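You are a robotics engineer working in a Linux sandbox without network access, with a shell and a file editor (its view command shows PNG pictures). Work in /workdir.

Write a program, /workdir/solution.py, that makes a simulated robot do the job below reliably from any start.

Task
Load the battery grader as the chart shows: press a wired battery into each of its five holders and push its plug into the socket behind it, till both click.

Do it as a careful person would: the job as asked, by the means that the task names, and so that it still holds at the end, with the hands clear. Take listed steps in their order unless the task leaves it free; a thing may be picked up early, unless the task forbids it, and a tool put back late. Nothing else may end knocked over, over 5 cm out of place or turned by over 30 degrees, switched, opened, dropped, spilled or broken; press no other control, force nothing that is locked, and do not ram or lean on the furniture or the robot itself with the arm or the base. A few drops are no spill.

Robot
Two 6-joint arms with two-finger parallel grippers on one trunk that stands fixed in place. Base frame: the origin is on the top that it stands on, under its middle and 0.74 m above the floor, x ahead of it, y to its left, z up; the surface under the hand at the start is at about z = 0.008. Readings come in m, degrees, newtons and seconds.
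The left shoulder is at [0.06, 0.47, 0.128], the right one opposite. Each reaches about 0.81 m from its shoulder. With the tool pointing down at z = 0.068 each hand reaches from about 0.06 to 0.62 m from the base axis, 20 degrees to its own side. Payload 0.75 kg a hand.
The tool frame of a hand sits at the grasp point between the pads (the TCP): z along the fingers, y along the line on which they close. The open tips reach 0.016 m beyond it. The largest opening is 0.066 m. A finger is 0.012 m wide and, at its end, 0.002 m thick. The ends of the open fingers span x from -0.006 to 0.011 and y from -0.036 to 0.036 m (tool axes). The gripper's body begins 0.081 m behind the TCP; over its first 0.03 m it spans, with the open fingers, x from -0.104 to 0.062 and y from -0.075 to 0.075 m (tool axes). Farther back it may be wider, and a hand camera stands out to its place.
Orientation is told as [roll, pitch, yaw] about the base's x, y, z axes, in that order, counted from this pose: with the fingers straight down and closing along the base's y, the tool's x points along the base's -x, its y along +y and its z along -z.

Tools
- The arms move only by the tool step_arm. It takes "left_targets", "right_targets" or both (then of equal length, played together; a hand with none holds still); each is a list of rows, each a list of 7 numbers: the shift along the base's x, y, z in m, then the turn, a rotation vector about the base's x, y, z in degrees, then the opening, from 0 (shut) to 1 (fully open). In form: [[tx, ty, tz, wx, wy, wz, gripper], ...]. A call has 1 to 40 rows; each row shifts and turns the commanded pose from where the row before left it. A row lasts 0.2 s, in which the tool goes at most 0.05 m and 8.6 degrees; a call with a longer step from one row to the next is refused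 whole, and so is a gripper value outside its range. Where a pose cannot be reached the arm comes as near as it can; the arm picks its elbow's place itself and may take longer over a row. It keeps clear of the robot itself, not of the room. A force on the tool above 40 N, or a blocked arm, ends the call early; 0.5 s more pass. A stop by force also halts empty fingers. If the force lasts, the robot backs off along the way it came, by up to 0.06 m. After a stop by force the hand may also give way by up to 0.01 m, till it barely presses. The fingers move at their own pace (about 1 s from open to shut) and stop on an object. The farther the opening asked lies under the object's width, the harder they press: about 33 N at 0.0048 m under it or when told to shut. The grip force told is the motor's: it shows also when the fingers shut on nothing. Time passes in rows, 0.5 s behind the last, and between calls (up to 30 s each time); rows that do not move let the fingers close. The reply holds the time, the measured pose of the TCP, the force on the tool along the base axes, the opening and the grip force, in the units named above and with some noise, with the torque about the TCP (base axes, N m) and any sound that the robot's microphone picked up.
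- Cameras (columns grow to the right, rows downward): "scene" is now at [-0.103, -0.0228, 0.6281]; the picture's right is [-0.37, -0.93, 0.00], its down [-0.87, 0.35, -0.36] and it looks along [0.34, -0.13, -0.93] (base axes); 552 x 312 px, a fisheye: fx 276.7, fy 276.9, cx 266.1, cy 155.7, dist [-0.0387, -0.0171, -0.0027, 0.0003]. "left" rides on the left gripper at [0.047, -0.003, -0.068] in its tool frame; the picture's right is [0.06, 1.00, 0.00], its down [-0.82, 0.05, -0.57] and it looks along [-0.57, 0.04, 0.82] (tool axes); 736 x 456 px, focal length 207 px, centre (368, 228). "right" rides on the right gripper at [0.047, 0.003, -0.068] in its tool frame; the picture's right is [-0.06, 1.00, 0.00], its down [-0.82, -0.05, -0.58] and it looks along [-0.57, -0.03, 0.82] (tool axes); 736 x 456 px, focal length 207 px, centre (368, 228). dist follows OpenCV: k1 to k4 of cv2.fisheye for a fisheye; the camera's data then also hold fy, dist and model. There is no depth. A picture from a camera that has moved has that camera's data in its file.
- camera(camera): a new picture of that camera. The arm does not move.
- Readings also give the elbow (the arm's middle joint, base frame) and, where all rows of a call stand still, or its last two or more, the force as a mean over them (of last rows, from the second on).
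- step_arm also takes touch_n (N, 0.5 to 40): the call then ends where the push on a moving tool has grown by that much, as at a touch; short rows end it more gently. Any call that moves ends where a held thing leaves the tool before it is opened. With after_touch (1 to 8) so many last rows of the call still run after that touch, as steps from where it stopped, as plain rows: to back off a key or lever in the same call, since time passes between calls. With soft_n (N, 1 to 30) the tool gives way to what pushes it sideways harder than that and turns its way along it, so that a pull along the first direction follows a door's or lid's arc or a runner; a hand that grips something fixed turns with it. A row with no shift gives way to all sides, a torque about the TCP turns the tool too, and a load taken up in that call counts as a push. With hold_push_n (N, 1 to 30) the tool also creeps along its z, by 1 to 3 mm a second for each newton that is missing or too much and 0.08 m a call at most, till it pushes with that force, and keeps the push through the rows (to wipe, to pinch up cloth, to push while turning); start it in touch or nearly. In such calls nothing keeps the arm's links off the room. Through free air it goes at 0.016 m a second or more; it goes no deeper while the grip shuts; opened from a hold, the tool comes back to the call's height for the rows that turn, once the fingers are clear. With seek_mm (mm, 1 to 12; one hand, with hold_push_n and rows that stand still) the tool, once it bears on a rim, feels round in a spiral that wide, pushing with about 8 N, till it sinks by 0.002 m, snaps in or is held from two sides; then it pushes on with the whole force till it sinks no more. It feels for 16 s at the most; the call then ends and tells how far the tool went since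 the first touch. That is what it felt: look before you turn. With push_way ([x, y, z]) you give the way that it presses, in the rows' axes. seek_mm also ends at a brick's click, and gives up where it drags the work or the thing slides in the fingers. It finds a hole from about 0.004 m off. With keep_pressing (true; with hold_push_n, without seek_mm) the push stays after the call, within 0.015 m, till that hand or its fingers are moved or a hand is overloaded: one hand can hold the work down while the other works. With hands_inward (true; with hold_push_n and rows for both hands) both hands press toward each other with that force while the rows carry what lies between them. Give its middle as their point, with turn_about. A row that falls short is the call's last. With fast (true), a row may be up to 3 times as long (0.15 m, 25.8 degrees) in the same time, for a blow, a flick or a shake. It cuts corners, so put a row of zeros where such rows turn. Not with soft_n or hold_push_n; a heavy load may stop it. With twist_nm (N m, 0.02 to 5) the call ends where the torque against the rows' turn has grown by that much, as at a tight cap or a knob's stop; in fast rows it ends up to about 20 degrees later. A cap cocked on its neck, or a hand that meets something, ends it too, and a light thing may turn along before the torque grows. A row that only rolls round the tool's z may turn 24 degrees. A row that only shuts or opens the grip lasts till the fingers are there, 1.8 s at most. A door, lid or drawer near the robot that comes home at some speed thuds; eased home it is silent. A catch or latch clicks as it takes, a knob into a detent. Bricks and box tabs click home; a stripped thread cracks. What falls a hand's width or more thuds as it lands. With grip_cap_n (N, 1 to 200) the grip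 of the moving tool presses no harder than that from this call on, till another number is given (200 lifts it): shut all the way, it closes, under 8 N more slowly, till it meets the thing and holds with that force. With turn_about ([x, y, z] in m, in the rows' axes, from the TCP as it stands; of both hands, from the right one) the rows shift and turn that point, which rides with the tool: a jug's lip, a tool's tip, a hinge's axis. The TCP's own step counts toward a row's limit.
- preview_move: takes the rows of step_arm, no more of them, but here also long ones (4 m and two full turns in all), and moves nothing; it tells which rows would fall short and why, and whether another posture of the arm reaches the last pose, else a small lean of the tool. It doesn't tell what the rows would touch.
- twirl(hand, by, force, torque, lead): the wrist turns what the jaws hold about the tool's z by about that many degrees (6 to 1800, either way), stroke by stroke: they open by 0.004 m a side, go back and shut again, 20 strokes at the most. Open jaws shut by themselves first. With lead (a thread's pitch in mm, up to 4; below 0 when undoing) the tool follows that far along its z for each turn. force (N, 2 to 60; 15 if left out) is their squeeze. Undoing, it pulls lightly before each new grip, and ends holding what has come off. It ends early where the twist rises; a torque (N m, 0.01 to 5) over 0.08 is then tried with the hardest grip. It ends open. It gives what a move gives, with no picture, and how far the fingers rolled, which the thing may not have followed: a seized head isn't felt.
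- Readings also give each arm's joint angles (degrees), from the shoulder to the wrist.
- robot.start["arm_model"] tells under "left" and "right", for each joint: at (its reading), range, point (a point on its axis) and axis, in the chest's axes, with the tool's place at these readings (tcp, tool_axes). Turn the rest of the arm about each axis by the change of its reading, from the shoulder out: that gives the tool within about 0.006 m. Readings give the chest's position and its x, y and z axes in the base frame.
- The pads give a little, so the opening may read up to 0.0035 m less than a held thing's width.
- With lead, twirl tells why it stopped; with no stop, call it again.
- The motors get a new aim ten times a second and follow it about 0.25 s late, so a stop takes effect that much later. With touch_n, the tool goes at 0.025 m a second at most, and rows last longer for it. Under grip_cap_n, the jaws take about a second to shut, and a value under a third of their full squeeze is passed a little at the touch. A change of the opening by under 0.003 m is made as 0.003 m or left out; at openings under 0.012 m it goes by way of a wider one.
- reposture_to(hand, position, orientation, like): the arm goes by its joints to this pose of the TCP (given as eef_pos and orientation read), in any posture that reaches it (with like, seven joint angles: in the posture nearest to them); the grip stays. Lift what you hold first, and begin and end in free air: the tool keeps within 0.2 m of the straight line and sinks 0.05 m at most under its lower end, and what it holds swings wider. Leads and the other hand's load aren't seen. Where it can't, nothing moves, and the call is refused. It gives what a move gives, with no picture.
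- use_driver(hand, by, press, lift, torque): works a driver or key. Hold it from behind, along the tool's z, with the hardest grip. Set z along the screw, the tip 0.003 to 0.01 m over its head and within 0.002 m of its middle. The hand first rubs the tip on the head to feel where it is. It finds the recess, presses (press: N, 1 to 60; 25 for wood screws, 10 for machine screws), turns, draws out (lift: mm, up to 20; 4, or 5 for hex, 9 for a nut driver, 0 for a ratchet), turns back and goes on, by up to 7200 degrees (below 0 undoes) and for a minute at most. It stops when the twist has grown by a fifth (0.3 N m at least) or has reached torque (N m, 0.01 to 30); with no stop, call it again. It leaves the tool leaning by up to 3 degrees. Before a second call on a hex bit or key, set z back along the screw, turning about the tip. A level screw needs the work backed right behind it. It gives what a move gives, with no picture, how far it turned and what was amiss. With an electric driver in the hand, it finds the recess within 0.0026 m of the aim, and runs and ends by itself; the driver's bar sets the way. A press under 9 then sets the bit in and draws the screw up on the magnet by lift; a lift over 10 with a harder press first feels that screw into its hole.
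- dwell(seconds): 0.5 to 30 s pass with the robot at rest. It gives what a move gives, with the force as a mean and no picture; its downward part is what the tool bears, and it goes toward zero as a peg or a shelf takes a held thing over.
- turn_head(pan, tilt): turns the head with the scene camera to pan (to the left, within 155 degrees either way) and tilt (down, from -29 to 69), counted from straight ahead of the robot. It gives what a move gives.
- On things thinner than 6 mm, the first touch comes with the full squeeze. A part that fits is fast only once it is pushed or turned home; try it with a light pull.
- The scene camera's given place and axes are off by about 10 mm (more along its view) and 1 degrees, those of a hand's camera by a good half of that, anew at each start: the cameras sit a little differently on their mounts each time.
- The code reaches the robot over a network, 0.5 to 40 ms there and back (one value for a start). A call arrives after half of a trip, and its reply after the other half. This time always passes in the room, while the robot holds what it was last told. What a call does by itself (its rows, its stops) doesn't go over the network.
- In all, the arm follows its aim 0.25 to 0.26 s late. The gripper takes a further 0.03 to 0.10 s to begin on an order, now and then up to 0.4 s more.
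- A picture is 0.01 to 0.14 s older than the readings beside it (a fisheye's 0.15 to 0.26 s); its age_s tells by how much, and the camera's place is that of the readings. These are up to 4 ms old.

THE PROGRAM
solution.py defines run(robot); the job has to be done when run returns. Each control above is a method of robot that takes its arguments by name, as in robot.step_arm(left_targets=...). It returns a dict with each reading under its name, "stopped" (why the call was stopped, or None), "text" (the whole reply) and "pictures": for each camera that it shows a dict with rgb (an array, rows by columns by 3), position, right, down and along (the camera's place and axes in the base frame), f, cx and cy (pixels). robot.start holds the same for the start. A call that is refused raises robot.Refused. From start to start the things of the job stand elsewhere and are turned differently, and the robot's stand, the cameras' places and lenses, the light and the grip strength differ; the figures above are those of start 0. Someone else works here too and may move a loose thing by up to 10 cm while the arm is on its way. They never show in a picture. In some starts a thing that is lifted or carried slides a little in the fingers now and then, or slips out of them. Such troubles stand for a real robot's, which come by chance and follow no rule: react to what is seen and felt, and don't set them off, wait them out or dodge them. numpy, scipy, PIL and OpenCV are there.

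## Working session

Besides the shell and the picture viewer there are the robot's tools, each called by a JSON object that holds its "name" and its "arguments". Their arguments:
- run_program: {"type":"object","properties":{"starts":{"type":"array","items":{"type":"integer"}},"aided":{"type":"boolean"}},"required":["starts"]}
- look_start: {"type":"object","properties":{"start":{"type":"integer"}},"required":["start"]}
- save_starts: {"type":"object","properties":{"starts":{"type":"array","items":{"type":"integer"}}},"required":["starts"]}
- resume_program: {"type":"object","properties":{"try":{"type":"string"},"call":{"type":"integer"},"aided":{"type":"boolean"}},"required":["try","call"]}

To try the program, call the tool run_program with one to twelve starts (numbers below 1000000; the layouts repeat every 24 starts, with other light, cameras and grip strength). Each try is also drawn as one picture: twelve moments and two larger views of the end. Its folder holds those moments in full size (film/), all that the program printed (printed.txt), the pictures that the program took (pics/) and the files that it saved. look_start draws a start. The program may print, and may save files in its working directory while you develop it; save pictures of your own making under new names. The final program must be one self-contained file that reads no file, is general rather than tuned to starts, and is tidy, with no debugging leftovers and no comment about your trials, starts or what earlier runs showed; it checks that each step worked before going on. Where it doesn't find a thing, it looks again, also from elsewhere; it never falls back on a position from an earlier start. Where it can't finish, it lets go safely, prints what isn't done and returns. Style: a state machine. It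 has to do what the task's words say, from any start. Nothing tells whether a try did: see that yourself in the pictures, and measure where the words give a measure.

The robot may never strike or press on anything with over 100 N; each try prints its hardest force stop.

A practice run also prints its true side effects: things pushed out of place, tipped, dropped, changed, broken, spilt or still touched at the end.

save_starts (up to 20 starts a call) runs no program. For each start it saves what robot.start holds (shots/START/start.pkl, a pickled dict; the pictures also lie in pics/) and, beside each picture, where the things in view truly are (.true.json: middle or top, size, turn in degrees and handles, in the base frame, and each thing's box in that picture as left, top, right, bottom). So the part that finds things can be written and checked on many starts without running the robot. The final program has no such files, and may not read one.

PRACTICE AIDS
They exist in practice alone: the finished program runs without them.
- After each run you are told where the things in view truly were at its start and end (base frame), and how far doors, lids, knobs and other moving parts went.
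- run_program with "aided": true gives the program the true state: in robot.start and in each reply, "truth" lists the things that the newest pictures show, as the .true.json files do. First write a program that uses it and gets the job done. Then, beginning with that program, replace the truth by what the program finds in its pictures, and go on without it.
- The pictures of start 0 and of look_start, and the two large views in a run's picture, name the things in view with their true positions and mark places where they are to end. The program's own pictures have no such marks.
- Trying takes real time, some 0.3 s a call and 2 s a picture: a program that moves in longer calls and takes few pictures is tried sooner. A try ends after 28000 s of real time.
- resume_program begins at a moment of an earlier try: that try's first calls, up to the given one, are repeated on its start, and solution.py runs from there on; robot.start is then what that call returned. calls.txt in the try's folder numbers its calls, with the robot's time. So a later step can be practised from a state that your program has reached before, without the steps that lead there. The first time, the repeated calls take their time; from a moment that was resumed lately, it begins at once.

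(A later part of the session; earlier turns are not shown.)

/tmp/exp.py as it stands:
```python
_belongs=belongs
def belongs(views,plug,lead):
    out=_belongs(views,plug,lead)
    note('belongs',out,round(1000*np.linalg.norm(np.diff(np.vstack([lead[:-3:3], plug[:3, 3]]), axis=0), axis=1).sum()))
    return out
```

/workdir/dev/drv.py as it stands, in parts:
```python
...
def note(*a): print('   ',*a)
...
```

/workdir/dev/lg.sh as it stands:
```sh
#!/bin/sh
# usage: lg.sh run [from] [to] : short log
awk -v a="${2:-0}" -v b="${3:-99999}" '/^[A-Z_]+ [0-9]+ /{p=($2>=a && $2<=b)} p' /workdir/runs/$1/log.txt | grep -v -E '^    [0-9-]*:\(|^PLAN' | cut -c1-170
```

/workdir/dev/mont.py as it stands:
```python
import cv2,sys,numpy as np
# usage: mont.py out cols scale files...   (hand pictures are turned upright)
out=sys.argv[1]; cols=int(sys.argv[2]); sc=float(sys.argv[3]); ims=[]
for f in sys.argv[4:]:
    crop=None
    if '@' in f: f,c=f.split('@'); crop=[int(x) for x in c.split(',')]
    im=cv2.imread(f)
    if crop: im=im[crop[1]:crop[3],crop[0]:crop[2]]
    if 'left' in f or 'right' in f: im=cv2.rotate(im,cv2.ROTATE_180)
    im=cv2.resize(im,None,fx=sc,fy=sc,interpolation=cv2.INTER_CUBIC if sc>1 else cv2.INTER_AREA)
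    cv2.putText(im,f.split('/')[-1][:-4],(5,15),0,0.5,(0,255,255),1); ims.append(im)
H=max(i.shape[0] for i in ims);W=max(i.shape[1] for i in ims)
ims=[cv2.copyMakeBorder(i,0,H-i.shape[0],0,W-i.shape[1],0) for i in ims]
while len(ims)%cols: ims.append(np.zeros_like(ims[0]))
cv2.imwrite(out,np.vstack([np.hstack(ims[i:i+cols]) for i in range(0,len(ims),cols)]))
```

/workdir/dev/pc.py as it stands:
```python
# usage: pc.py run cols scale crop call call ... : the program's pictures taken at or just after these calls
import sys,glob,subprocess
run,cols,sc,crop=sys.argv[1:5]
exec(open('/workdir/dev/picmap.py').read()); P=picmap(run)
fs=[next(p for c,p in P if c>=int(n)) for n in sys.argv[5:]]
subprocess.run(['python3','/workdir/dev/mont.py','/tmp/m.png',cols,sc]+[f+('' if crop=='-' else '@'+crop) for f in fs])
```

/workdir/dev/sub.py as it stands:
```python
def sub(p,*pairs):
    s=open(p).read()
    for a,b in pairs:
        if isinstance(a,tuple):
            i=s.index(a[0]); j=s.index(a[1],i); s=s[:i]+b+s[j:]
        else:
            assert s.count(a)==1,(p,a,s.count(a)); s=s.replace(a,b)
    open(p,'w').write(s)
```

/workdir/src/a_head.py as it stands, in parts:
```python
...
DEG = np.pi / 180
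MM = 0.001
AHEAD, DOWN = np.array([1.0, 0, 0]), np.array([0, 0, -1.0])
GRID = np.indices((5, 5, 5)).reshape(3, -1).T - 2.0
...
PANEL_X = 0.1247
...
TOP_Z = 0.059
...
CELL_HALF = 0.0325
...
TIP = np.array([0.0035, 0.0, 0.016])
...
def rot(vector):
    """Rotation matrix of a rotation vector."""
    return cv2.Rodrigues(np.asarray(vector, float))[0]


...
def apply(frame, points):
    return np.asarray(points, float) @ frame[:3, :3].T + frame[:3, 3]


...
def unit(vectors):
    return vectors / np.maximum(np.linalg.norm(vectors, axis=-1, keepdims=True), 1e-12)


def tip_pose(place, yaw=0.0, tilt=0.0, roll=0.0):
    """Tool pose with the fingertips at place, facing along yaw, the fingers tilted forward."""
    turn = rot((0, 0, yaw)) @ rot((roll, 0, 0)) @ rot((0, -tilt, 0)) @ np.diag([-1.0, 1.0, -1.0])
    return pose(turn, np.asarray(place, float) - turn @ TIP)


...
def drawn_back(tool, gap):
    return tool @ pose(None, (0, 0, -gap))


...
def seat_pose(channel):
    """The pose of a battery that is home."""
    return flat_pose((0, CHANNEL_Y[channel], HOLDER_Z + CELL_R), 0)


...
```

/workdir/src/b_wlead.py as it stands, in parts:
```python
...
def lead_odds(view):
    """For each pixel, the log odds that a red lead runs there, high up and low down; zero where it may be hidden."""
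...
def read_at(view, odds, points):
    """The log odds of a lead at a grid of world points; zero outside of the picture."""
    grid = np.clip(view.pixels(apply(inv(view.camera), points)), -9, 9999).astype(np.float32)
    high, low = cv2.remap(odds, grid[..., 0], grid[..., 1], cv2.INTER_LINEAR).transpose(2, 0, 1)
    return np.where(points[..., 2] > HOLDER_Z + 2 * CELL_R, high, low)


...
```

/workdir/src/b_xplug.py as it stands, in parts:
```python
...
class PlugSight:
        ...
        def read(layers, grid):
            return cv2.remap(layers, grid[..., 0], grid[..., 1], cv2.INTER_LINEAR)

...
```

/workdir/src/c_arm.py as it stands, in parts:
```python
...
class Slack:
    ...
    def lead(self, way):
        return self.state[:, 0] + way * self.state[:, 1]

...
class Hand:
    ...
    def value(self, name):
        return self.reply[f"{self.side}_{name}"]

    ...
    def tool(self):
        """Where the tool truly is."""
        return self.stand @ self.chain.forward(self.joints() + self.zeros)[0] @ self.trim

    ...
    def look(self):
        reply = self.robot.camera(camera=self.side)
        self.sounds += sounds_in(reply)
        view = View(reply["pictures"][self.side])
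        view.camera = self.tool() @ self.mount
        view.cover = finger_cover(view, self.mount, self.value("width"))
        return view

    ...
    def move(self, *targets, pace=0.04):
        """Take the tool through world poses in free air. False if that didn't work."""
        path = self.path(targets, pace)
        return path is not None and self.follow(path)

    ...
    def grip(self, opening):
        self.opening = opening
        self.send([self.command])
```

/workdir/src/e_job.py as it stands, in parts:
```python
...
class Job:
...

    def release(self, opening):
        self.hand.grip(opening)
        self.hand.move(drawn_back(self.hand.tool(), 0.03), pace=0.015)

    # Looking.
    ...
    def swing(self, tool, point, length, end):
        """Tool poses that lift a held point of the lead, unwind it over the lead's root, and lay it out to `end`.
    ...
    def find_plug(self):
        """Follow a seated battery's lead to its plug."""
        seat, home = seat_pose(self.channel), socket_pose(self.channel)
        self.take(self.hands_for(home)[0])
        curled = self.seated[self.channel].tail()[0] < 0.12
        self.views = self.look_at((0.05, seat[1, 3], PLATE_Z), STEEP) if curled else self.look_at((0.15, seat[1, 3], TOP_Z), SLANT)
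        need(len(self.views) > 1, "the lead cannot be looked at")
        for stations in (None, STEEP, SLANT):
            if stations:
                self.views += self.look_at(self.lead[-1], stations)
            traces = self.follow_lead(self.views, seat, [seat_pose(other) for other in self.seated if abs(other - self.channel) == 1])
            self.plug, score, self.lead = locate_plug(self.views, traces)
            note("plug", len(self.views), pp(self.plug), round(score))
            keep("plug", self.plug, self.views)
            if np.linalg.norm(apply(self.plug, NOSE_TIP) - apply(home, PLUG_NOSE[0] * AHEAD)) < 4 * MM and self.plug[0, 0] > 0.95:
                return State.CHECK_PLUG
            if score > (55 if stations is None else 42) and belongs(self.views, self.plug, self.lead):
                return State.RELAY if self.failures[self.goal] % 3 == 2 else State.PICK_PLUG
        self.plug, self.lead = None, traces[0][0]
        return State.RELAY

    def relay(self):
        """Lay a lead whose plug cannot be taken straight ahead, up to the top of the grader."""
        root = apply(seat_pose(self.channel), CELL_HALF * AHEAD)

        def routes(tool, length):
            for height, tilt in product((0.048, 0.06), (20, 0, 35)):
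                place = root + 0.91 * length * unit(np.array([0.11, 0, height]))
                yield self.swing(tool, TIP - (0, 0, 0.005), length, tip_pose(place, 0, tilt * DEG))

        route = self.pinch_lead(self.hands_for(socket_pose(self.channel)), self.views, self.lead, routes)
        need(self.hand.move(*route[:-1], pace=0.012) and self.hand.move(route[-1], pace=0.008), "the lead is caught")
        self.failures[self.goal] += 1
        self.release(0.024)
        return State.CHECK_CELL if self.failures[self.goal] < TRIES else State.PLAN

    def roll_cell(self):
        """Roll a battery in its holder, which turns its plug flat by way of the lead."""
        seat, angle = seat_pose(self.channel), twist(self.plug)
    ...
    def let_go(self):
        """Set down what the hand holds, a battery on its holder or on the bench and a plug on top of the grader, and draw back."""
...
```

View /tmp/m.png

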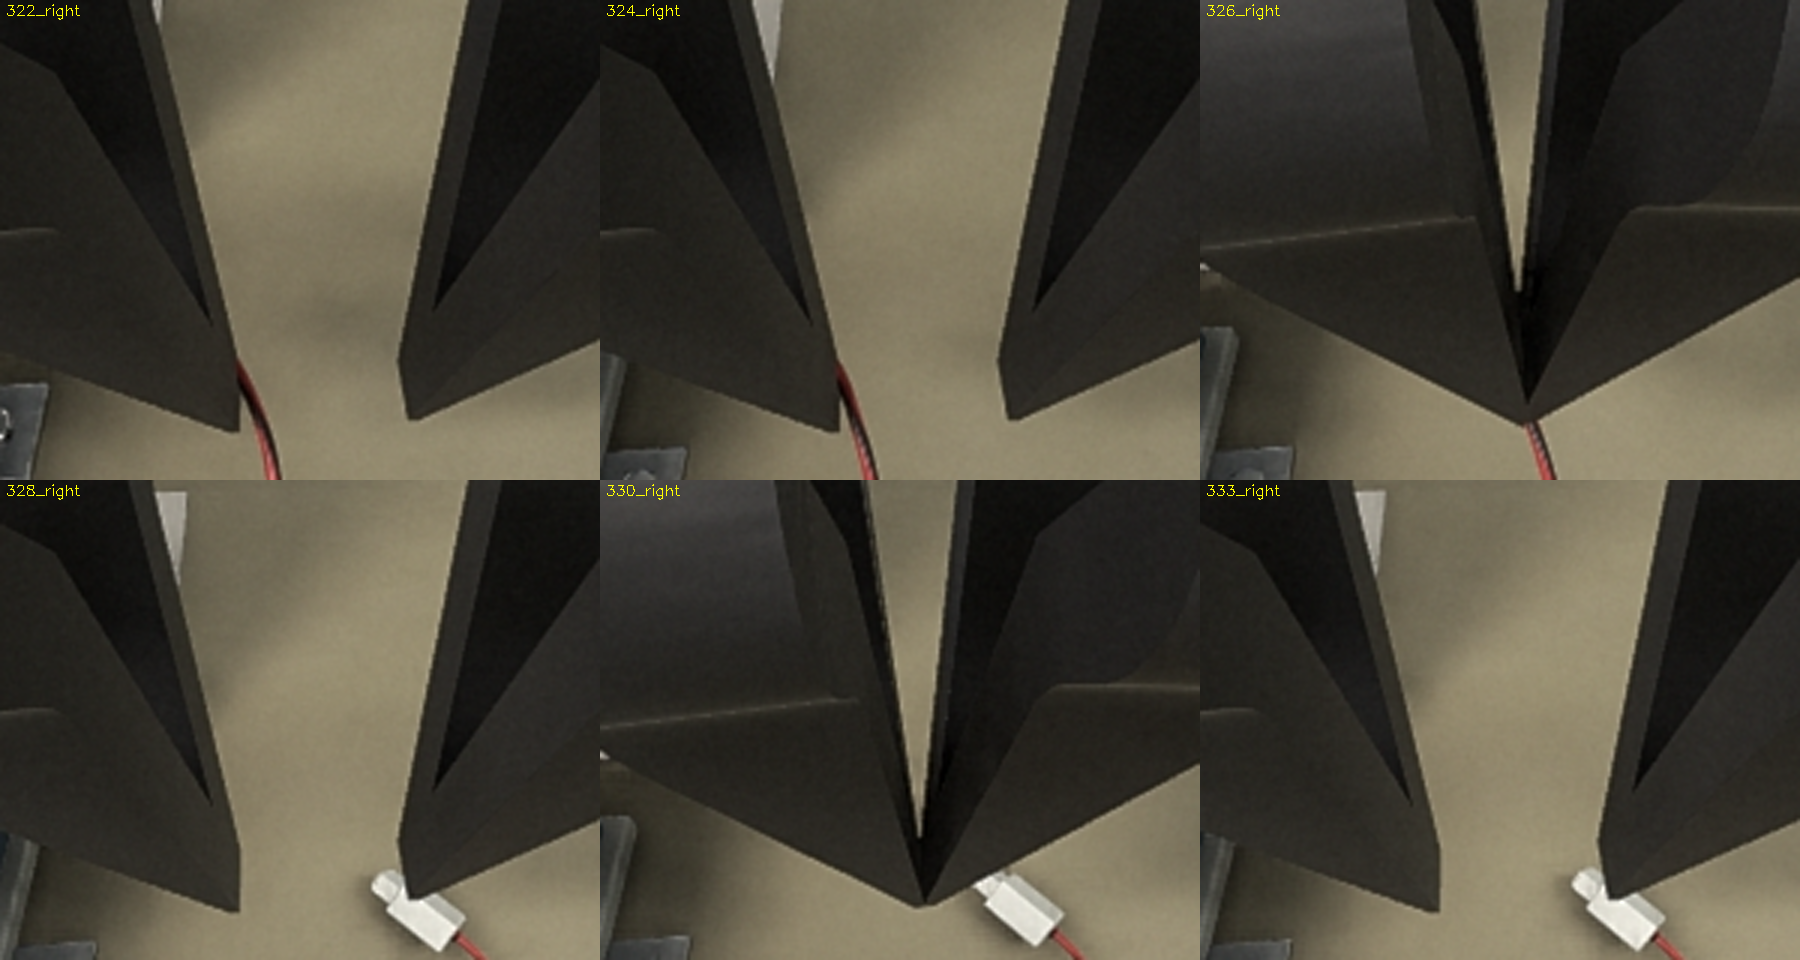

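```bash
cd /workdir; cat src/b_wlead.py; sed -n 1,95p src/b_vision.py
```

```text
LEAD_STEPS = 36
LEAD_STEP = LEAD_LENGTH / LEAD_STEPS
BENDS = np.array([(0.0, 0.0)] + [(angle * np.cos(turn), angle * np.sin(turn))
                                 for ring, angle in enumerate(np.array([7, 15, 27, 43, 62]) * DEG)
                                 for turn in (np.arange(8) + ring / 2) * np.pi / 4])


def lead_odds(view):
    """For each pixel, the log odds that a red lead runs there, high up and low down; zero where it may be hidden."""
    level = np.clip(100 * redness(view.smooth) + 100, 0, 255)
    neutral = min(np.median(level[grey(view.smooth) >= grey(view.smooth).mean()]), 100)
    ridge = np.maximum(level - np.maximum(cv2.medianBlur(level.astype(np.uint8), 21), neutral), 0) / 100
    odds = np.log(0.3 + 3 * ridge / (ridge + 0.3))
    blue = ndimage.maximum_filter(blueness(view.smooth), 3) > 0.4
    return np.dstack([np.where(hidden, 0, odds) for hidden in (view.cover, view.cover | blue & (odds < 0))]).astype(np.float32)


def read_at(view, odds, points):
    """The log odds of a lead at a grid of world points; zero outside of the picture."""
    grid = np.clip(view.pixels(apply(inv(view.camera), points)), -9, 9999).astype(np.float32)
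    high, low = cv2.remap(odds, grid[..., 0], grid[..., 1], cv2.INTER_LINEAR).transpose(2, 0, 1)
    return np.where(points[..., 2] > HOLDER_Z + 2 * CELL_R, high, low)


def root_odds(views, cell):
    """The mean log odds that a lead leaves a battery's +x end."""
    stubs = apply(cell, MM * GRID[GRID[:, 0] == 0][:, None] + np.outer(CELL_HALF + MM * np.arange(1.5, 6), AHEAD))
    odds = [read_at(view, lead_odds(view), stubs) for view in views]
    return np.max(np.mean(np.sum(odds, axis=0) / np.maximum(np.count_nonzero(odds, axis=0), 1), axis=1))


def trace_lead(views, cell, thorough=False, others=()):
    """Follow the lead from a battery's +x end through several pictures, by a beam search, past the traces of others.

    Gives the best trace of each likely length, the best of all first: its points, and the mean
    log odds of a step in one picture. A thorough search is wider, and also goes on under what covers the lead.
    """
    layers = [lead_odds(view) for view in views]
    for (view, layer), other in product(zip(views, layers), others):
        pixels = np.clip(view.pixels(apply(inv(view.camera), other)), -9999, 9999)
        cv2.polylines(layer, [pixels.round().astype(np.int32)], False, (0, 0), 5)
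    places = apply(cell, (CELL_HALF, 0, 0) + 1.5 * MM * GRID[GRID[:, 0] == 0])
    ways = np.tile(cell[:3, 0], (len(places), 1))
    scores, trails, covered = np.zeros(len(places)), places[:, None], np.zeros(len(places), bool)
    beam = 2500 if thorough else 500
    traces = []
    for step in range(1, LEAD_STEPS + 6):
        bends = BENDS * (1.4 if step < 5 else 1)
        across = unit(np.cross(ways, (0.01, 0.02, 1)))
        aside = bends[:, :1] * across[:, None] + bends[:, 1:] * np.cross(ways, across)[:, None]
        angle = np.linalg.norm(bends, axis=1)
        turned = np.cos(angle)[:, None] * ways[:, None] + np.sinc(angle / np.pi)[:, None] * aside
        ends = places[:, None] + LEAD_STEP * turned
        odds = [sum(read_at(view, layer, ends - back * turned) for back in (0, LEAD_STEP / 2)) / 2
                for view, layer in zip(views, layers)]
        seen = np.count_nonzero(odds, axis=0)
        gain = np.sum(odds, axis=0) / np.maximum(seen, 2) - 0.25 * (seen == 0) + 0.5 * np.minimum(np.min(odds, axis=0), 0)
        missed = gain < -0.4
        gain[missed & covered[:, None] & thorough] = -0.4
        local = apply(inv(cell), ends)
        inside = (np.abs(local[..., 0]) < CELL_HALF) & (np.linalg.norm(local[..., 1:], axis=2) < CELL_R - 1.5 * MM)
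        sunk = ends[..., 2] < ground(ends, -5 * MM) - 3 * MM
        total = (scores[:, None] + gain - inside - 2 * sunk - np.log1p((np.linalg.norm(BENDS, axis=1) / (25 * DEG)) ** 2)).ravel()
        order = np.argsort(-total)[:30 * beam]
        ends, turned = ends.reshape(-1, 3), turned.reshape(-1, 3)
        bins = (np.round(np.c_[ends[order] / size, turned[order] * 2]).astype(np.int64) @ 1000 ** np.arange(6) for size in (1.2 * MM, 5 * MM))
        keep = order[np.union1d(*(np.sort(np.unique(labels, return_index=True)[1])[:beam] for labels in bins))]
        places, ways, scores, covered = ends[keep], turned[keep], total[keep], missed.ravel()[keep]
        trails = np.concatenate([trails[keep // len(BENDS)], places[:, None]], axis=1)
        if step >= LEAD_STEPS - 2:
            traces.append((trails[0], scores[0] / (step + 1)))
    return sorted(traces, key=lambda trace: -trace[1] * len(trace[0]))


def trace_own_lead(views, cell, rivals, thorough):
    """The traces of a battery's lead.

    A stretch that a rival battery's trace shares goes to the one that needs it more; in doubt, the two do not cross.
    """
    def worth(one, two):
        apart = one[0][[0, -1], 1] - two[0][[0, -1], 1]
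        return one[1] + two[1] + 0.1 * (apart.prod() > 0)

    traces, taken = trace_lead(views, cell, thorough), []
    for rival in rivals:
        own, other = traces[0], trace_lead(views, rival)[0]
        if np.count_nonzero(gaps_between(own[0], other[0]) < 5 * MM) > 4:
            without = trace_lead(views, cell, True, taken + [other[0]])
            if worth(without[0], other) > worth(own, trace_lead(views, rival, True, [own[0]])[0]):
                traces, taken = without, taken + [other[0]]
    return traces


def lone_pieces(views, lead):
    """The pieces of a lead that have no other lead close beside them, from its far end back: (length up to it, pose)."""
    layers = [lead_odds(view) for view in views]
    beside = MM * np.array([[(x, side * y, z) for x in (-4, 0, 4)] for side in (1, -1) for y in (6, 7.5, 9, 10.5) for z in (-5, -2.5, 0)])
    pieces = []
    for index in range(len(lead) - 5, 8, -2):
        piece = pointing(lead[index], lead[index + 2] - lead[index - 2])
        own, others = (np.mean([read_at(view, layer, points) for view, layer in zip(views, layers)], axis=(0, 2)).max()
                       for points in (lead[None, index - 1:index + 2], apply(piece, beside)))
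        if others < 0 < own and abs(piece[2, 0]) < 0.7:
            pieces.append((index * LEAD_LENGTH / max(len(lead) - 1, LEAD_STEPS), piece))
    return pieces

# ---------------------------------------------------------------------------- pictures

class View:
    """A picture with its lens, and the colour layers that the edge fits use."""

    def __init__(self, picture):
        self.rgb = np.asarray(picture["rgb"], np.float32)
        self.focal = np.array([picture["f"], picture.get("fy", picture["f"])])
        self.centre = np.array([picture["cx"], picture["cy"]]) - 0.5
        self.fisheye = picture.get("dist") if picture.get("model") == "fisheye" else None
        axes = np.stack([picture[name] for name in ("right", "down", "along")], axis=1)
        self.told = pose(Rotation.from_matrix(axes).as_matrix(), picture["position"])
        self.camera = None
        self.cover = np.zeros(self.rgb.shape[:2], bool)
        self.smooth = cv2.GaussianBlur(self.rgb, (0, 0), 0.7)

    def pixels(self, points):
        """Where points of the camera's frame show in the picture."""
        flat = points[..., :2] / np.maximum(points[..., 2:], 1e-4)
        if self.fisheye is not None:
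            radius = np.maximum(np.linalg.norm(flat, axis=-1, keepdims=True), 1e-9)
            angle = np.arctan(radius)
            bend = 1 + sum(k * angle ** (2 * i + 2) for i, k in enumerate(self.fisheye))
            flat = flat * angle * bend / radius
        return flat * self.focal + self.centre

    def colours(self, pixels):
        """The colours at a grid of pixel positions; black outside of the picture."""
        grid = np.clip(pixels, -9, 9999).astype(np.float32)
        return cv2.remap(self.smooth, grid[..., 0], grid[..., 1], cv2.INTER_LINEAR)

    def contains(self, pixels, margin=3):
        size = np.array(self.rgb.shape[1::-1])
        return np.all((pixels > margin) & (pixels < size - 1 - margin), axis=-1)

    def shows(self, points):
        """Which world points lie in the picture and not behind the fingers."""
        pixels = self.pixels(apply(inv(self.camera), points))
        inside = self.contains(pixels)
        columns, rows = np.moveaxis((pixels * inside[..., None]).astype(int), -1, 0)
        return inside & ~self.cover[rows, columns]

    def plan(self, middle, half, height, step):
        """The level plane at that height as seen from above, and the place of each pixel."""
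        xs, ys = (m + np.arange(-h, h + step / 2, step) for m, h in zip(middle, half))
        places = np.stack(np.meshgrid(xs, ys, indexing="ij"), axis=-1)
        points = np.dstack([places, np.full(places.shape[:2], height)])
        return self.colours(self.pixels(apply(inv(self.camera), points))), places


def grey(rgb):
    return rgb.mean(axis=-1)


def blueness(rgb):
    return (rgb[..., 2] - rgb[..., 0]) / (grey(rgb) + 20)


def yellowness(rgb):
    return ((rgb[..., 0] + rgb[..., 1]) / 2 - rgb[..., 2]) / (grey(rgb) + 20)


def redness(rgb):
    return (rgb[..., 0] - rgb[..., 1]) / (grey(rgb) + 20)


# Kinds of edges: colour weights that rise outward, and a test of the colours inside and outside.
DARK, YELLOW, BLUE, WHITE, SHADED_YELLOW = range(5)
EDGE_WEIGHTS = np.array([[1 / 3, 1 / 3, 1 / 3], [-0.5, -0.5, 1], [1, 0, -1], [-0.2, -0.3, -0.5], [-0.5, -0.5, 1]])
EDGE_TESTS = (
    lambda inside, outside: (grey(inside) < 0.7 * grey(outside)) & (blueness(inside) < 0.35),
    lambda inside, outside: (yellowness(inside) > 0.4) & (grey(outside) > 0.7 * grey(inside)),
    lambda inside, outside: (blueness(inside) > 0.4) & (blueness(outside) < 0.6 * blueness(inside)),
    lambda inside, outside: grey(inside) > grey(outside) + 4,
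    lambda inside, outside: (yellowness(inside) > np.maximum(yellowness(outside), 0.12) + 0.15) & (grey(outside) > 0.6 * grey(inside)),
)


def sampled(segments):
    """Edge points with direction, outward side and kind, from (from, to, outward, kind, count)."""
    rows = [np.r_[np.add(a, t * np.subtract(b, a)), np.subtract(b, a), outward, kind]
            for a, b, outward, kind, count in segments for t in (np.arange(count) + 0.5) / count]
    return np.array(rows)


def find_edges(view, edges, seen, reach):
    """Look across each edge point for its edge: which were found, where, and the normals."""
    points = apply(seen, edges[:, :3])
    here = view.pixels(points)
    along, outward = (view.pixels(points + 1e-4 * unit(edges[:, i:i + 3]) @ seen[:3, :3].T) - here
                      for i in (3, 6))
    along = unit(along)
    normal = along[:, ::-1] * (1, -1)
    normal *= np.where(np.sum(normal * outward, axis=1) < 0, -1, 1)[:, None]
```

```bash
cd /workdir; cat src/b_xplug.py
```

```text
def plug_samples():
    """Points on the plug's edges (place, direction, both faces' normals) and on its faces."""
    edges, faces, axes = [], [], np.eye(3)
    for box in (PLUG_BODY, PLUG_NOSE):
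        middle, half = box.mean(axis=0), (box[1] - box[0]) / 2
        for a, b, c in ((0, 1, 2), (1, 2, 0), (2, 0, 1)):
            run, first, second = axes[[a, b, c]] * half
            count = round(half[a] / (1.3 * MM))
            for u, v in ((1, 1), (1, -1), (-1, 1), (-1, -1)):
                corner = middle + u * first + v * second
                if box is PLUG_BODY or corner[0] > box[0, 0] + MM:
                    edges += [np.r_[corner + t * run, axes[a], u * axes[b], v * axes[c]]
                              for t in 0.7 * np.linspace(-1, 1, count)]
                inward = (0.5 * (u * first + v * second) + (box is PLUG_NOSE and a > 0) * axes[0] * 1.2 * MM)
                faces += [middle + side * run + inward for side in (1, -1)]
    return np.array(edges, np.float32), np.array(faces, np.float32)


PLUG_EDGES, PLUG_FACES = plug_samples()
PLUG_CORNERS = np.array([corner for box in (PLUG_BODY, PLUG_NOSE) for corner in product(*box.T)])
PLUG_TAIL = np.float32([(-1, 0, 0), (-2.5, 0, 0), (-4, 0, 0)]) * MM


def unhidden(points, eyes, front=np.inf):
    """For each eye, which of the points in the plug's frame the plug does not hide, nor a socket beyond `front`."""
    rays = 1 / (eyes[:, None] - points + 1e-9)
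    free = points[:, 0] < front
    for low, high in np.float32([PLUG_BODY, PLUG_NOSE]):
        near, far = (low + 1e-5 - points) * rays, (high - 1e-5 - points) * rays
        free = free & (np.maximum(np.minimum(near, far).max(axis=2), 0) > np.maximum(near, far).min(axis=2))
    return free


class PlugSight:
    """Tells how well poses of a plug agree with one picture."""

    def __init__(self, view, blur):
        self.view = view
        white = np.percentile(grey(view.smooth), 90)
        level = cv2.GaussianBlur(view.rgb[..., 1:].mean(axis=2), (0, 0), blur) / white
        self.slopes = np.dstack(np.gradient(level)[::-1]).astype(np.float32) * blur
        colour = np.maximum(np.abs(redness(view.smooth)), np.abs(blueness(view.smooth) + 0.07))
        pale = np.clip((grey(view.smooth) / white - 0.2) / 0.15, 0, 1) * np.clip((0.25 - colour) / 0.1, 0, 1)
        lead = lead_odds(view)[..., 1]
        plain = ~view.cover & (ndimage.maximum_filter(lead, 5) <= 0)
        self.layers = np.dstack([pale, lead, ~view.cover, plain]).astype(np.float32)

    def scores(self, turns, places, front=np.inf):
        camera = self.view.camera
        eyes = np.einsum("nij,ni->nj", turns, camera[:3, 3] - places).astype(np.float32)
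        turns, places = camera[:3, :3].T @ turns, (places - camera[:3, 3]) @ camera[:3, :3]

        def project(points):
            return np.clip(self.view.pixels(points @ turns.transpose(0, 2, 1) + places[:, None]), -9, 9999).astype(np.float32)

        def read(layers, grid):
            return cv2.remap(layers, grid[..., 0], grid[..., 1], cv2.INTER_LINEAR)

        points = PLUG_EDGES[:, :3]
        grid = project(points)
        run = project(points + MM * PLUG_EDGES[:, 3:6]) - grid
        size = np.linalg.norm(run, axis=2) + 1e-6
        slope = read(self.slopes, grid)
        across = np.abs(slope[..., 0] * run[..., 1] - slope[..., 1] * run[..., 0]) / size
        along = np.abs(np.sum(slope * run, axis=2)) / size
        rays = unit(eyes[:, None] - points)
        facing = np.minimum(*(np.sum(rays * PLUG_EDGES[:, i:i + 3], axis=2) for i in (6, 9)))
        weight = unhidden(points, eyes, front) * read(self.layers, grid)[..., 3] * np.where(facing > 0, np.minimum(facing / 0.3, 1), 1)
        total = np.sum(weight * size * (np.log((across + 0.008) / (along + 0.008)) + 0.3 * np.log1p(across / 0.008) - 0.4), axis=1)
        total *= np.maximum(places[:, 2], 0.05) / (self.view.focal[0] * MM)
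        grid = project(PLUG_FACES)
        pale, _, open_, _ = read(self.layers, grid).transpose(2, 0, 1)
        rough = np.log1p(np.linalg.norm(read(self.slopes, grid), axis=2) / 0.03)
        total -= np.sum(unhidden(PLUG_FACES, eyes, front) * open_ * (3 * (1 - pale) + rough), axis=1)
        return total + 2 * np.sum(unhidden(PLUG_TAIL, eyes) * read(self.layers, project(PLUG_TAIL))[..., 1], axis=1)


def fit_plug(sights, guess, spread, count=900):
    """The plug's pose that suits the pictures best, by a cross-entropy search, and its score.

    `sights` holds the pictures at each blur. `spread` is the doubt of the guess: turns about the
    plug's middle and shifts, in its own axes. A steep pose counts less, as it is mostly the mirror image of a flatter one.
    """
    random = np.random.default_rng(0)
    middle = PLUG_BODY.mean(axis=0)
    steps = random.normal(size=(3 * count, 6))
    for blur, pictures in sights.items():
        for _ in range(3):
            turns = Rotation.from_rotvec(steps[:, :3] * spread[:3]).as_matrix()
            places = apply(guess, middle + steps[:, 3:] * spread[3:] - turns @ middle)
            turns = guess[:3, :3] @ turns
            steepness = np.maximum(np.abs(turns[:, 2, 0]) - 0.55, 0) / 0.07
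            scores = sum(sight.scores(turns, places) - steepness ** 2 for sight in pictures)
            depths = sinking(PLUG_CORNERS @ turns.transpose(0, 2, 1) + places[:, None])
            best = np.argsort(np.sum(steps ** 2, axis=1) + len(pictures) * (depths / MM) ** 2 - scores)[:40]
            elite = steps[best]
            scatter = random.multivariate_normal(np.zeros(6), np.cov(elite.T) / 3 + (0.04 * blur) ** 2 * np.eye(6), count)
            steps = np.vstack([elite, elite[np.arange(count) % 40] + scatter])
    return pose(turns[best[0]], places[best[0]]), scores[best[0]]


def sights_of(views, blurs):
    return {blur: [PlugSight(view, blur) for view in views] for blur in blurs}


def plug_gap(views, home):
    """How far a plug stands out of its socket, and its score."""
    gaps = np.arange(-3, 10, 0.5) * MM
    places = apply(home, np.array(list(product(-gaps, (-0.6 * MM, 0, 0.6 * MM), (0,)))))
    turns = np.tile(home[:3, :3], (len(places), 1, 1))
    scores = sum(PlugSight(view, 1).scores(turns, places, PLUG_NOSE[0, 0] + MM / 10).reshape(-1, 3).max(axis=1) for view in views)
    return gaps[np.argmax(scores)], scores.max()


def held_plug_outline(eye):
    """The edges of a plug between the fingers, seen from behind: its front before a socket's mark or hole, its rear, the lead's root."""
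    (long, wide, high), front = PLUG_BODY[1], PLUG_NOSE[1]
    if not unhidden(front[None] * (1, 0, 1), eye[None]).all():
        front = np.array([long, front[1], high])
    tip = front * (1, -0.75, 1), front * (1, 0.75, 1), DOWN
    segments = [(*tip, SHADED_YELLOW, 14), (*tip, DARK, 8), (ROOT_CORNER * (1, -0.64, 1), ROOT_CORNER * (1, 0.64, 1), -DOWN, DARK, 6)]
    for side in (1, -1):
        segments += [((long, side * 0.83 * wide, high), (long, side * 0.89 * wide, high), DOWN, SHADED_YELLOW, 2),
                     ((0, side * wide, -0.4 * high), (0, side * wide, 0.8 * high), (0, side, 0), WHITE, 5),
                     ((0, -0.75 * wide, high), (0, 0.75 * wide, high), side * DOWN, DARK, 5),
                     (ROOT_CORNER * (1, side, -0.4), ROOT_CORNER * (1, side, -2), (0, side, 0), DARK, 3)]
    return sampled(segments)


def fit_held_plug(view, mount, guess):
    """The fit of a plug between the fingers that finds the most edges and strays least from a guess in the tool frame."""
    def score(fit):
        return fit.count - np.linalg.norm(between(guess, fit.pose).reshape(2, 3), axis=1) @ (0.25 / DEG, 0.8 / MM)

    spread = [1 * DEG, 4 * DEG, 1 * DEG, 1 * MM, 0.5 * MM, 1.5 * MM]
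    starts = [pitched(guess, pitch * DEG) @ pose(None, (x * MM, 0, z * MM))
              for x, z in ((0, 0), (2, 1.5), (-2, -1.5), (4, 3), (-4, -3), (-7, -3)) for pitch in range(-24, 24, 8)]
    return max((Fit(view, held_plug_outline, mount, start, spread, (5, 3, 2), PLUG_BODY.mean(axis=0)) for start in starts), key=score)


def locate_plug(views, traces):
    """The pose and score of the plug at the far end of a lead, and the trace that leads to it."""
    lead = traces[0][0]
    around = apply(pointing(lead[-1], lead[-1] - lead[-6]), MM * GRID[::6] * (7, 5, 5) + (0.008, 0, 0))
    views = sorted(views, key=lambda view: np.linalg.norm(view.camera[:3, 3] - lead[-1]) - view.shows(around).mean())[:3]
    coarse, fine = sights_of(views, (1.6,)), sights_of(views, (1.3, 0.8))
    spread = np.r_[25 * DEG, 16 * DEG, 16 * DEG, 3 * MM, 2 * MM, 2 * MM]
    leads = [lead[:-2], lead[:-4]] + [trace[0] for trace in traces[:5]]
    ends = [pointing(lead[-1], np.clip(unit(lead[-1] - lead[-4]), (-1, -1, -0.2), (1, 1, 0.4))) for lead in leads]
    fits = [(*fit_plug(coarse, rolled(end, roll * DEG), spread, 250), lead) for lead, end in zip(leads, ends) for roll in (0, 60, -60)]
    fits = [(*fit_plug(fine, plug, spread / 2, 500), lead) for plug, _, lead in sorted(fits, key=lambda fit: -fit[1])[:3]]
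    return max(fits, key=lambda fit: fit[1])


def belongs(views, plug, lead):
    """Whether a traced lead is short enough to be this plug's, and is the one that is found from the plug backward."""
    length = np.linalg.norm(np.diff(np.vstack([lead[:-3:3], plug[:3, 3]]), axis=0), axis=1).sum()
    back = trace_lead(views, reversed_pose(plug) @ pose(None, -CELL_HALF * AHEAD))[0][0]
    return length < 1.1 * LEAD_LENGTH and gaps_between(back[:30], lead).mean() < 0.02
```

```bash
cd /workdir; cat > /tmp/ed.py <<'EOF'
exec(open('/workdir/dev/sub.py').read())
sub('/workdir/src/e_job.py',
('''    def release(self, opening):
        self.hand.grip(opening)
        self.hand.move(drawn_back(self.hand.tool(), 0.03), pace=0.015)
''','''    def lead_clings(self):
        """Whether a lead hangs at a fingertip: then it shows there however far the fingers are opened."""
        hand, tips = self.hand, np.ones(2, bool)
        for opening in (0.026, 0.036, 0.046):
            if tips.any():
                hand.grip(opening)
                view = hand.look()
                around = TIP + 2 * MM * GRID + np.outer((1, -1), (0, opening / 2, 0))[:, None]
                tips &= read_at(view, lead_odds(view), apply(hand.tool(), around)).max(axis=1) > 0.3
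                note("clings", read_at(view, lead_odds(view), apply(hand.tool(), around)).max(axis=1))
        return tips.any()

    def release(self, opening):
        """Open the fingers and draw back. A pinched lead that clings to one of them is wiped off on the other."""
        hand, pinched = self.hand, self.hand.value("width") < 0.004
        hand.grip(opening)
        hand.move(drawn_back(hand.tool(), 0.03), pace=0.015)
        for _ in range(4):
            if not (pinched and self.lead_clings()):
                break
            hand.grip(0)
            hand.grip(opening)
'''),
('''State.RELAY if self.failures[self.goal] % 3 == 2 else''','''State.RELAY if self.failures["in a row", self.goal] > 1 else'''),
('''        """Lay a lead whose plug cannot be taken straight ahead, up to the top of the grader."""
        root = apply(seat_pose(self.channel), CELL_HALF * AHEAD)

        def routes(tool, length):
            for height, tilt in product((0.048, 0.06), (20, 0, 35)):
                place = root + 0.91 * length * unit(np.array([0.11, 0, height]))
                yield self.swing(tool, TIP - (0, 0, 0.005), length, tip_pose(place, 0, tilt * DEG))

''','''        """Lay a lead whose plug cannot be taken straight ahead, up to the top of the grader.

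        One that falls back before the panel is laid aside instead, against its curl.
        """
        root = apply(seat_pose(self.channel), CELL_HALF * AHEAD)
        fallen = self.failures["relay", self.goal] % 2 and self.lead[-1, 0] > PANEL_X - 0.04 and self.lead[-1, 2] < TOP_Z
        yaw = -70 * DEG * np.sign(self.lead[-1, 1] - self.lead[-12, 1]) if fallen else 0
        self.failures["relay", self.goal] += 1
        self.failures["in a row", self.goal] = 0

        def routes(tool, length):
            for height, tilt in product((0.025 if fallen else 0.048, 0.06), (20, 0, 35)):
                place = root + 0.91 * length * rot((0, 0, yaw)) @ unit(np.array([0.11, 0, height]))
                yield self.swing(tool, TIP - (0, 0, 0.005), length, tip_pose(place, yaw, tilt * DEG))

'''),
('''            self.failures[self.goal] += 1
            self.let_go()''','''            self.failures.update([self.goal, ("in a row", self.goal)])
            self.let_go()'''))
EOF
python3 /tmp/ed.py; python3 dev/res.py 059_start36 574; cat > /tmp/e1.py <<'EOF'
def STOP(job,state):
    if job.robot.n==574: job.failures[4]=2; job.failures['relay',4]=1
    return 4 in job.plugged or job.goal!=4
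EOF
dev/mk.sh dev/x_dev.py dev/drv.py /tmp/res.py /tmp/exp.py /tmp/e1.py
```

```text
(no output)
```

{"name": "resume_program", "arguments": {"try": "059_start36", "call": 574}}

```text
start 36: the program ran to its end; ended at 994 s after 114 calls; force stops 0; side effects: none; picture: runs/061_start36/film.png
truly, at the start (base frame, m): red battery lead middle [0.242, 0.384, 0.003]; wired battery middle [0.15, 0.343, 0.009], turned -70.0 degrees; white lead plug middle [0.319, 0.404, 0.004], turned -70.0 degrees; red battery lead middle [0.366, 0.316, 0.003]; wired battery middle [0.266, 0.325, 0.009], turned -90.0 degrees; white lead plug middle [0.446, 0.325, 0.004], turned -90.0 degrees; red battery lead middle [0.417, 0.21, 0.003]; wired battery middle [0.318, 0.196, 0.009], turned -86.0 degrees; white lead plug middle [0.497, 0.207, 0.004], turned -86.0 degrees; red battery lead middle [0.286, -0.234, 0.004]; wired battery middle [0.274, -0.221, 0.01], turned 45.0 degrees; white lead plug middle [0.356, -0.257, 0.004], turned -63.0 degrees; red battery lead middle [0.294, -0.392, 0.003]; wired battery middle [0.205, -0.438, 0.009], turned -68.0 degrees; white lead plug middle [0.371, -0.371, 0.004], turned -68.0 degrees; loading chart middle [0.66, -0.033, 0.133], turned -90.0 degrees
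truly, at the end (base frame, m): red battery lead middle [0.423, 0.11, 0.039]; wired battery middle [0.33, 0.102, 0.021], turned -90.0 degrees; red battery lead middle [0.422, 0.026, 0.041]; wired battery middle [0.329, 0.036, 0.021], turned -90.0 degrees; red battery lead middle [0.424, -0.018, 0.041]; wired battery middle [0.331, -0.03, 0.021], turned -90.0 degrees; white lead plug middle [0.491, -0.018, 0.083], turned -83.0 degrees; red battery lead middle [0.476, -0.191, 0.073]; wired battery middle [0.406, -0.173, 0.03], turned 74.0 degrees; white lead plug middle [0.482, -0.21, 0.086], turned -37.0 degrees; red battery lead middle [0.423, -0.084, 0.04]; wired battery middle [0.33, -0.096, 0.021], turned -90.0 degrees; white lead plug middle [0.489, -0.091, 0.084], turned -89.0 degrees; loading chart middle [0.66, -0.033, 0.133], turned -90.0 degrees
SETBACK 684 4 CHECK_CELL: the battery has left its holder
seated [0, 1, 2, 3] plugged set()
```

```bash
cd /workdir; dev/lg.sh 061_start36; grep -n "left its" -B0 -A3 runs/061_start36/log.txt | head
```

```text
CHECK_CELL 574 right 4
    seat [-0.9  0.  -0.2] [-0.   1.1 -0. ] [54, 53] 0.5
FIND_PLUG 581 right 4
    lead 3 0.49 0 [0.113 0.041 0.006]
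    plug 3 [ 97.8 -96.4  37.1] [-177.    -8.4  -12.9] 96
    belongs True 148
PICK_PLUG 591 right 4
RELAY 591 right 4
    pinch 0.099 [106.2 -88.3  55.4] [49.2 35.5 -0. ] [49. -9. -1.] [70. 20.  0.]
    clings [0.2464 0.    ]
CHECK_CELL 605 right 4
    seat [-0.9  0.1 -0.1] [0.  1.4 0. ] [52, 53] 0.7
FIND_PLUG 612 right 4
    lead 3 0.39 0 [0.08  0.053 0.021]
    plug 3 [ 77.7 -81.8  44.3] [-161.1  -17.8   90.4] 3
    lead 6 0.39 0 [0.079 0.054 0.027]
    plug 6 [ 80.6 -74.6  33.9] [-168.4   12.5   61.3] 91
    belongs True 147
PICK_PLUG 631 right 4
RELAY 631 right 4
    pinch 0.128 [ 90.1 -69.   18.5] [-122.7  -19.     0. ] [-123.   -0.    0.] [-0. 20.  0.]
   [643] ['heard: pop']
    clings [0.     0.8075]
    clings [0.     0.7762]
    clings [0.     0.6205]
    clings [0.     0.8118]
    clings [0.     0.7424]
    clings [0.     0.7671]
    clings [0.     0.7362]
    clings [0.     0.7739]
    clings [0.    0.752]
    clings [0.     0.7338]
    clings [0.     0.7857]
    clings [0.     0.7907]
CHECK_CELL 677 right 4
    seat [0. 0. 0.] [0. 0. 0.] [0, 0] 0.0
CHECK_CELL: the battery has left its holder
    right tip [  1.3 -93.6 103.2] rot [-0.3 -4.6  0.1] F [-1.2 -2.6 -0.5] w 0.0655 g 0.0 n 684
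SURVEY 688 right 4
37:CHECK_CELL: the battery has left its holder
38-    right tip [  1.3 -93.6 103.2] rot [-0.3 -4.6  0.1] F [-1.2 -2.6 -0.5] w 0.0655 g 0.0 n 684
39-PLAN 688 right 4
40-SURVEY 688 right 4
```

View /workdir/runs/061_start36/film.png

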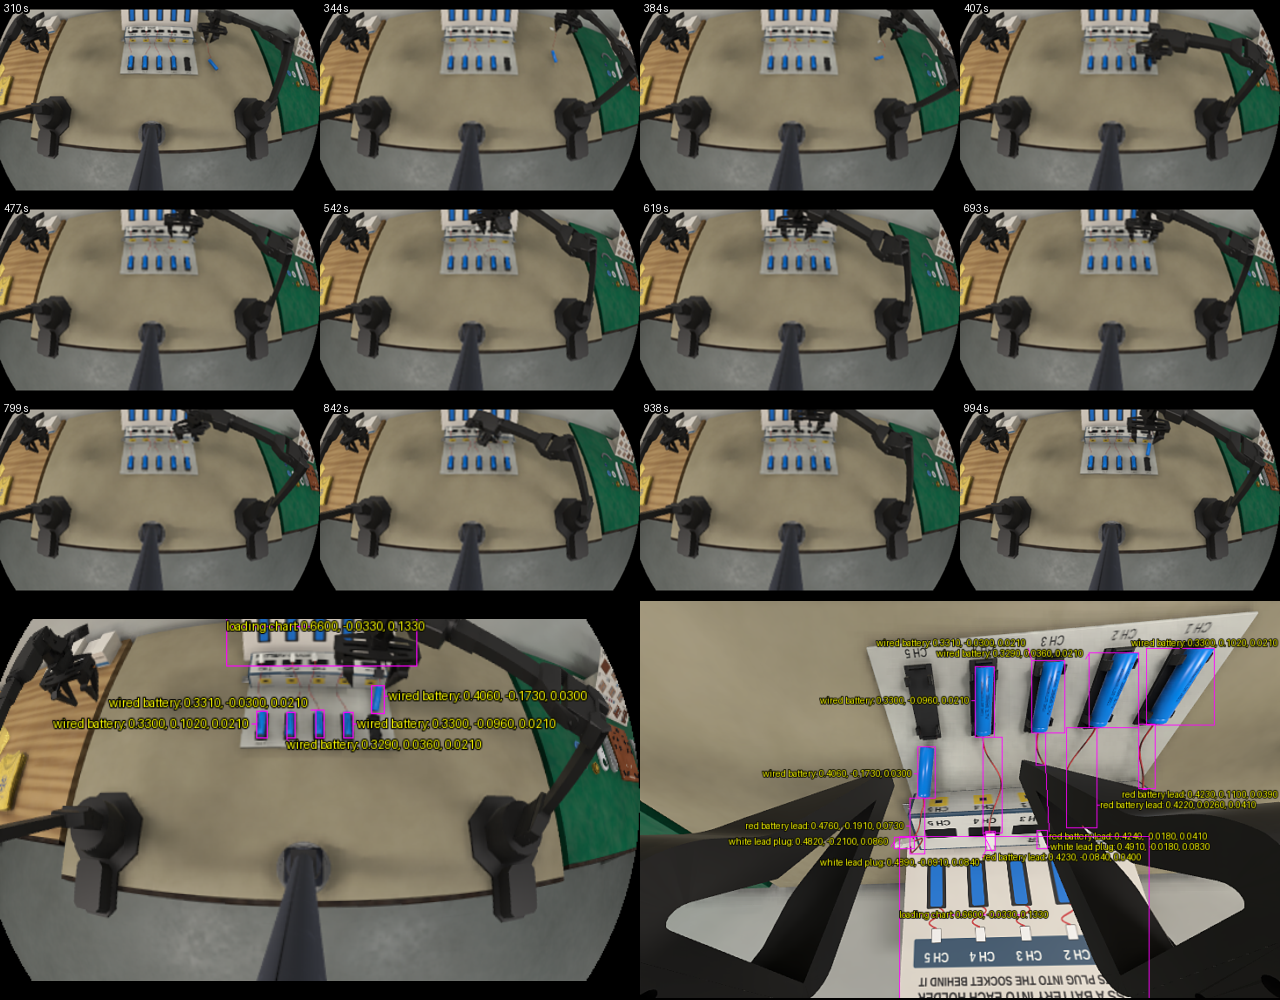

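```bash
cd /workdir; ls runs/061_start36/pics | grep png | tail -42 | tr '\n' ' '; cat dev/picmap.py; python3 dev/pc.py 061_start36 3 1.5 170,130,570,430 595 604 618 627 630 635 648 650 652 660 668 676
```

```text
633_right.png 636_right.png 640_right.png 643_right.png 646_right.png 650_right.png 661_right.png 665_right.png 668_right.png 672_right.png 675_right.png 678_right.png 681_right.png 684_right.png 687_right.png 693_right.png 704_right.png 706_right.png 708_right.png 712_right.png 714_right.png 716_right.png 720_right.png 722_right.png 724_right.png 728_right.png 730_right.png 732_right.png 739_right.png 742_right.png def picmap(run):
    import glob
    P=[f for c,f in sorted((int(f.split('/')[-1].split('_')[0]),f) for f in glob.glob(f'/workdir/runs/{run}/pics/*.png')) if c>0]
    C=[int(l.split()[0]) for l in open(f'/workdir/runs/{run}/calls.txt') if l.split()[-1]=='camera']
    return list(zip(C[len(C)-len(P):],P))
```

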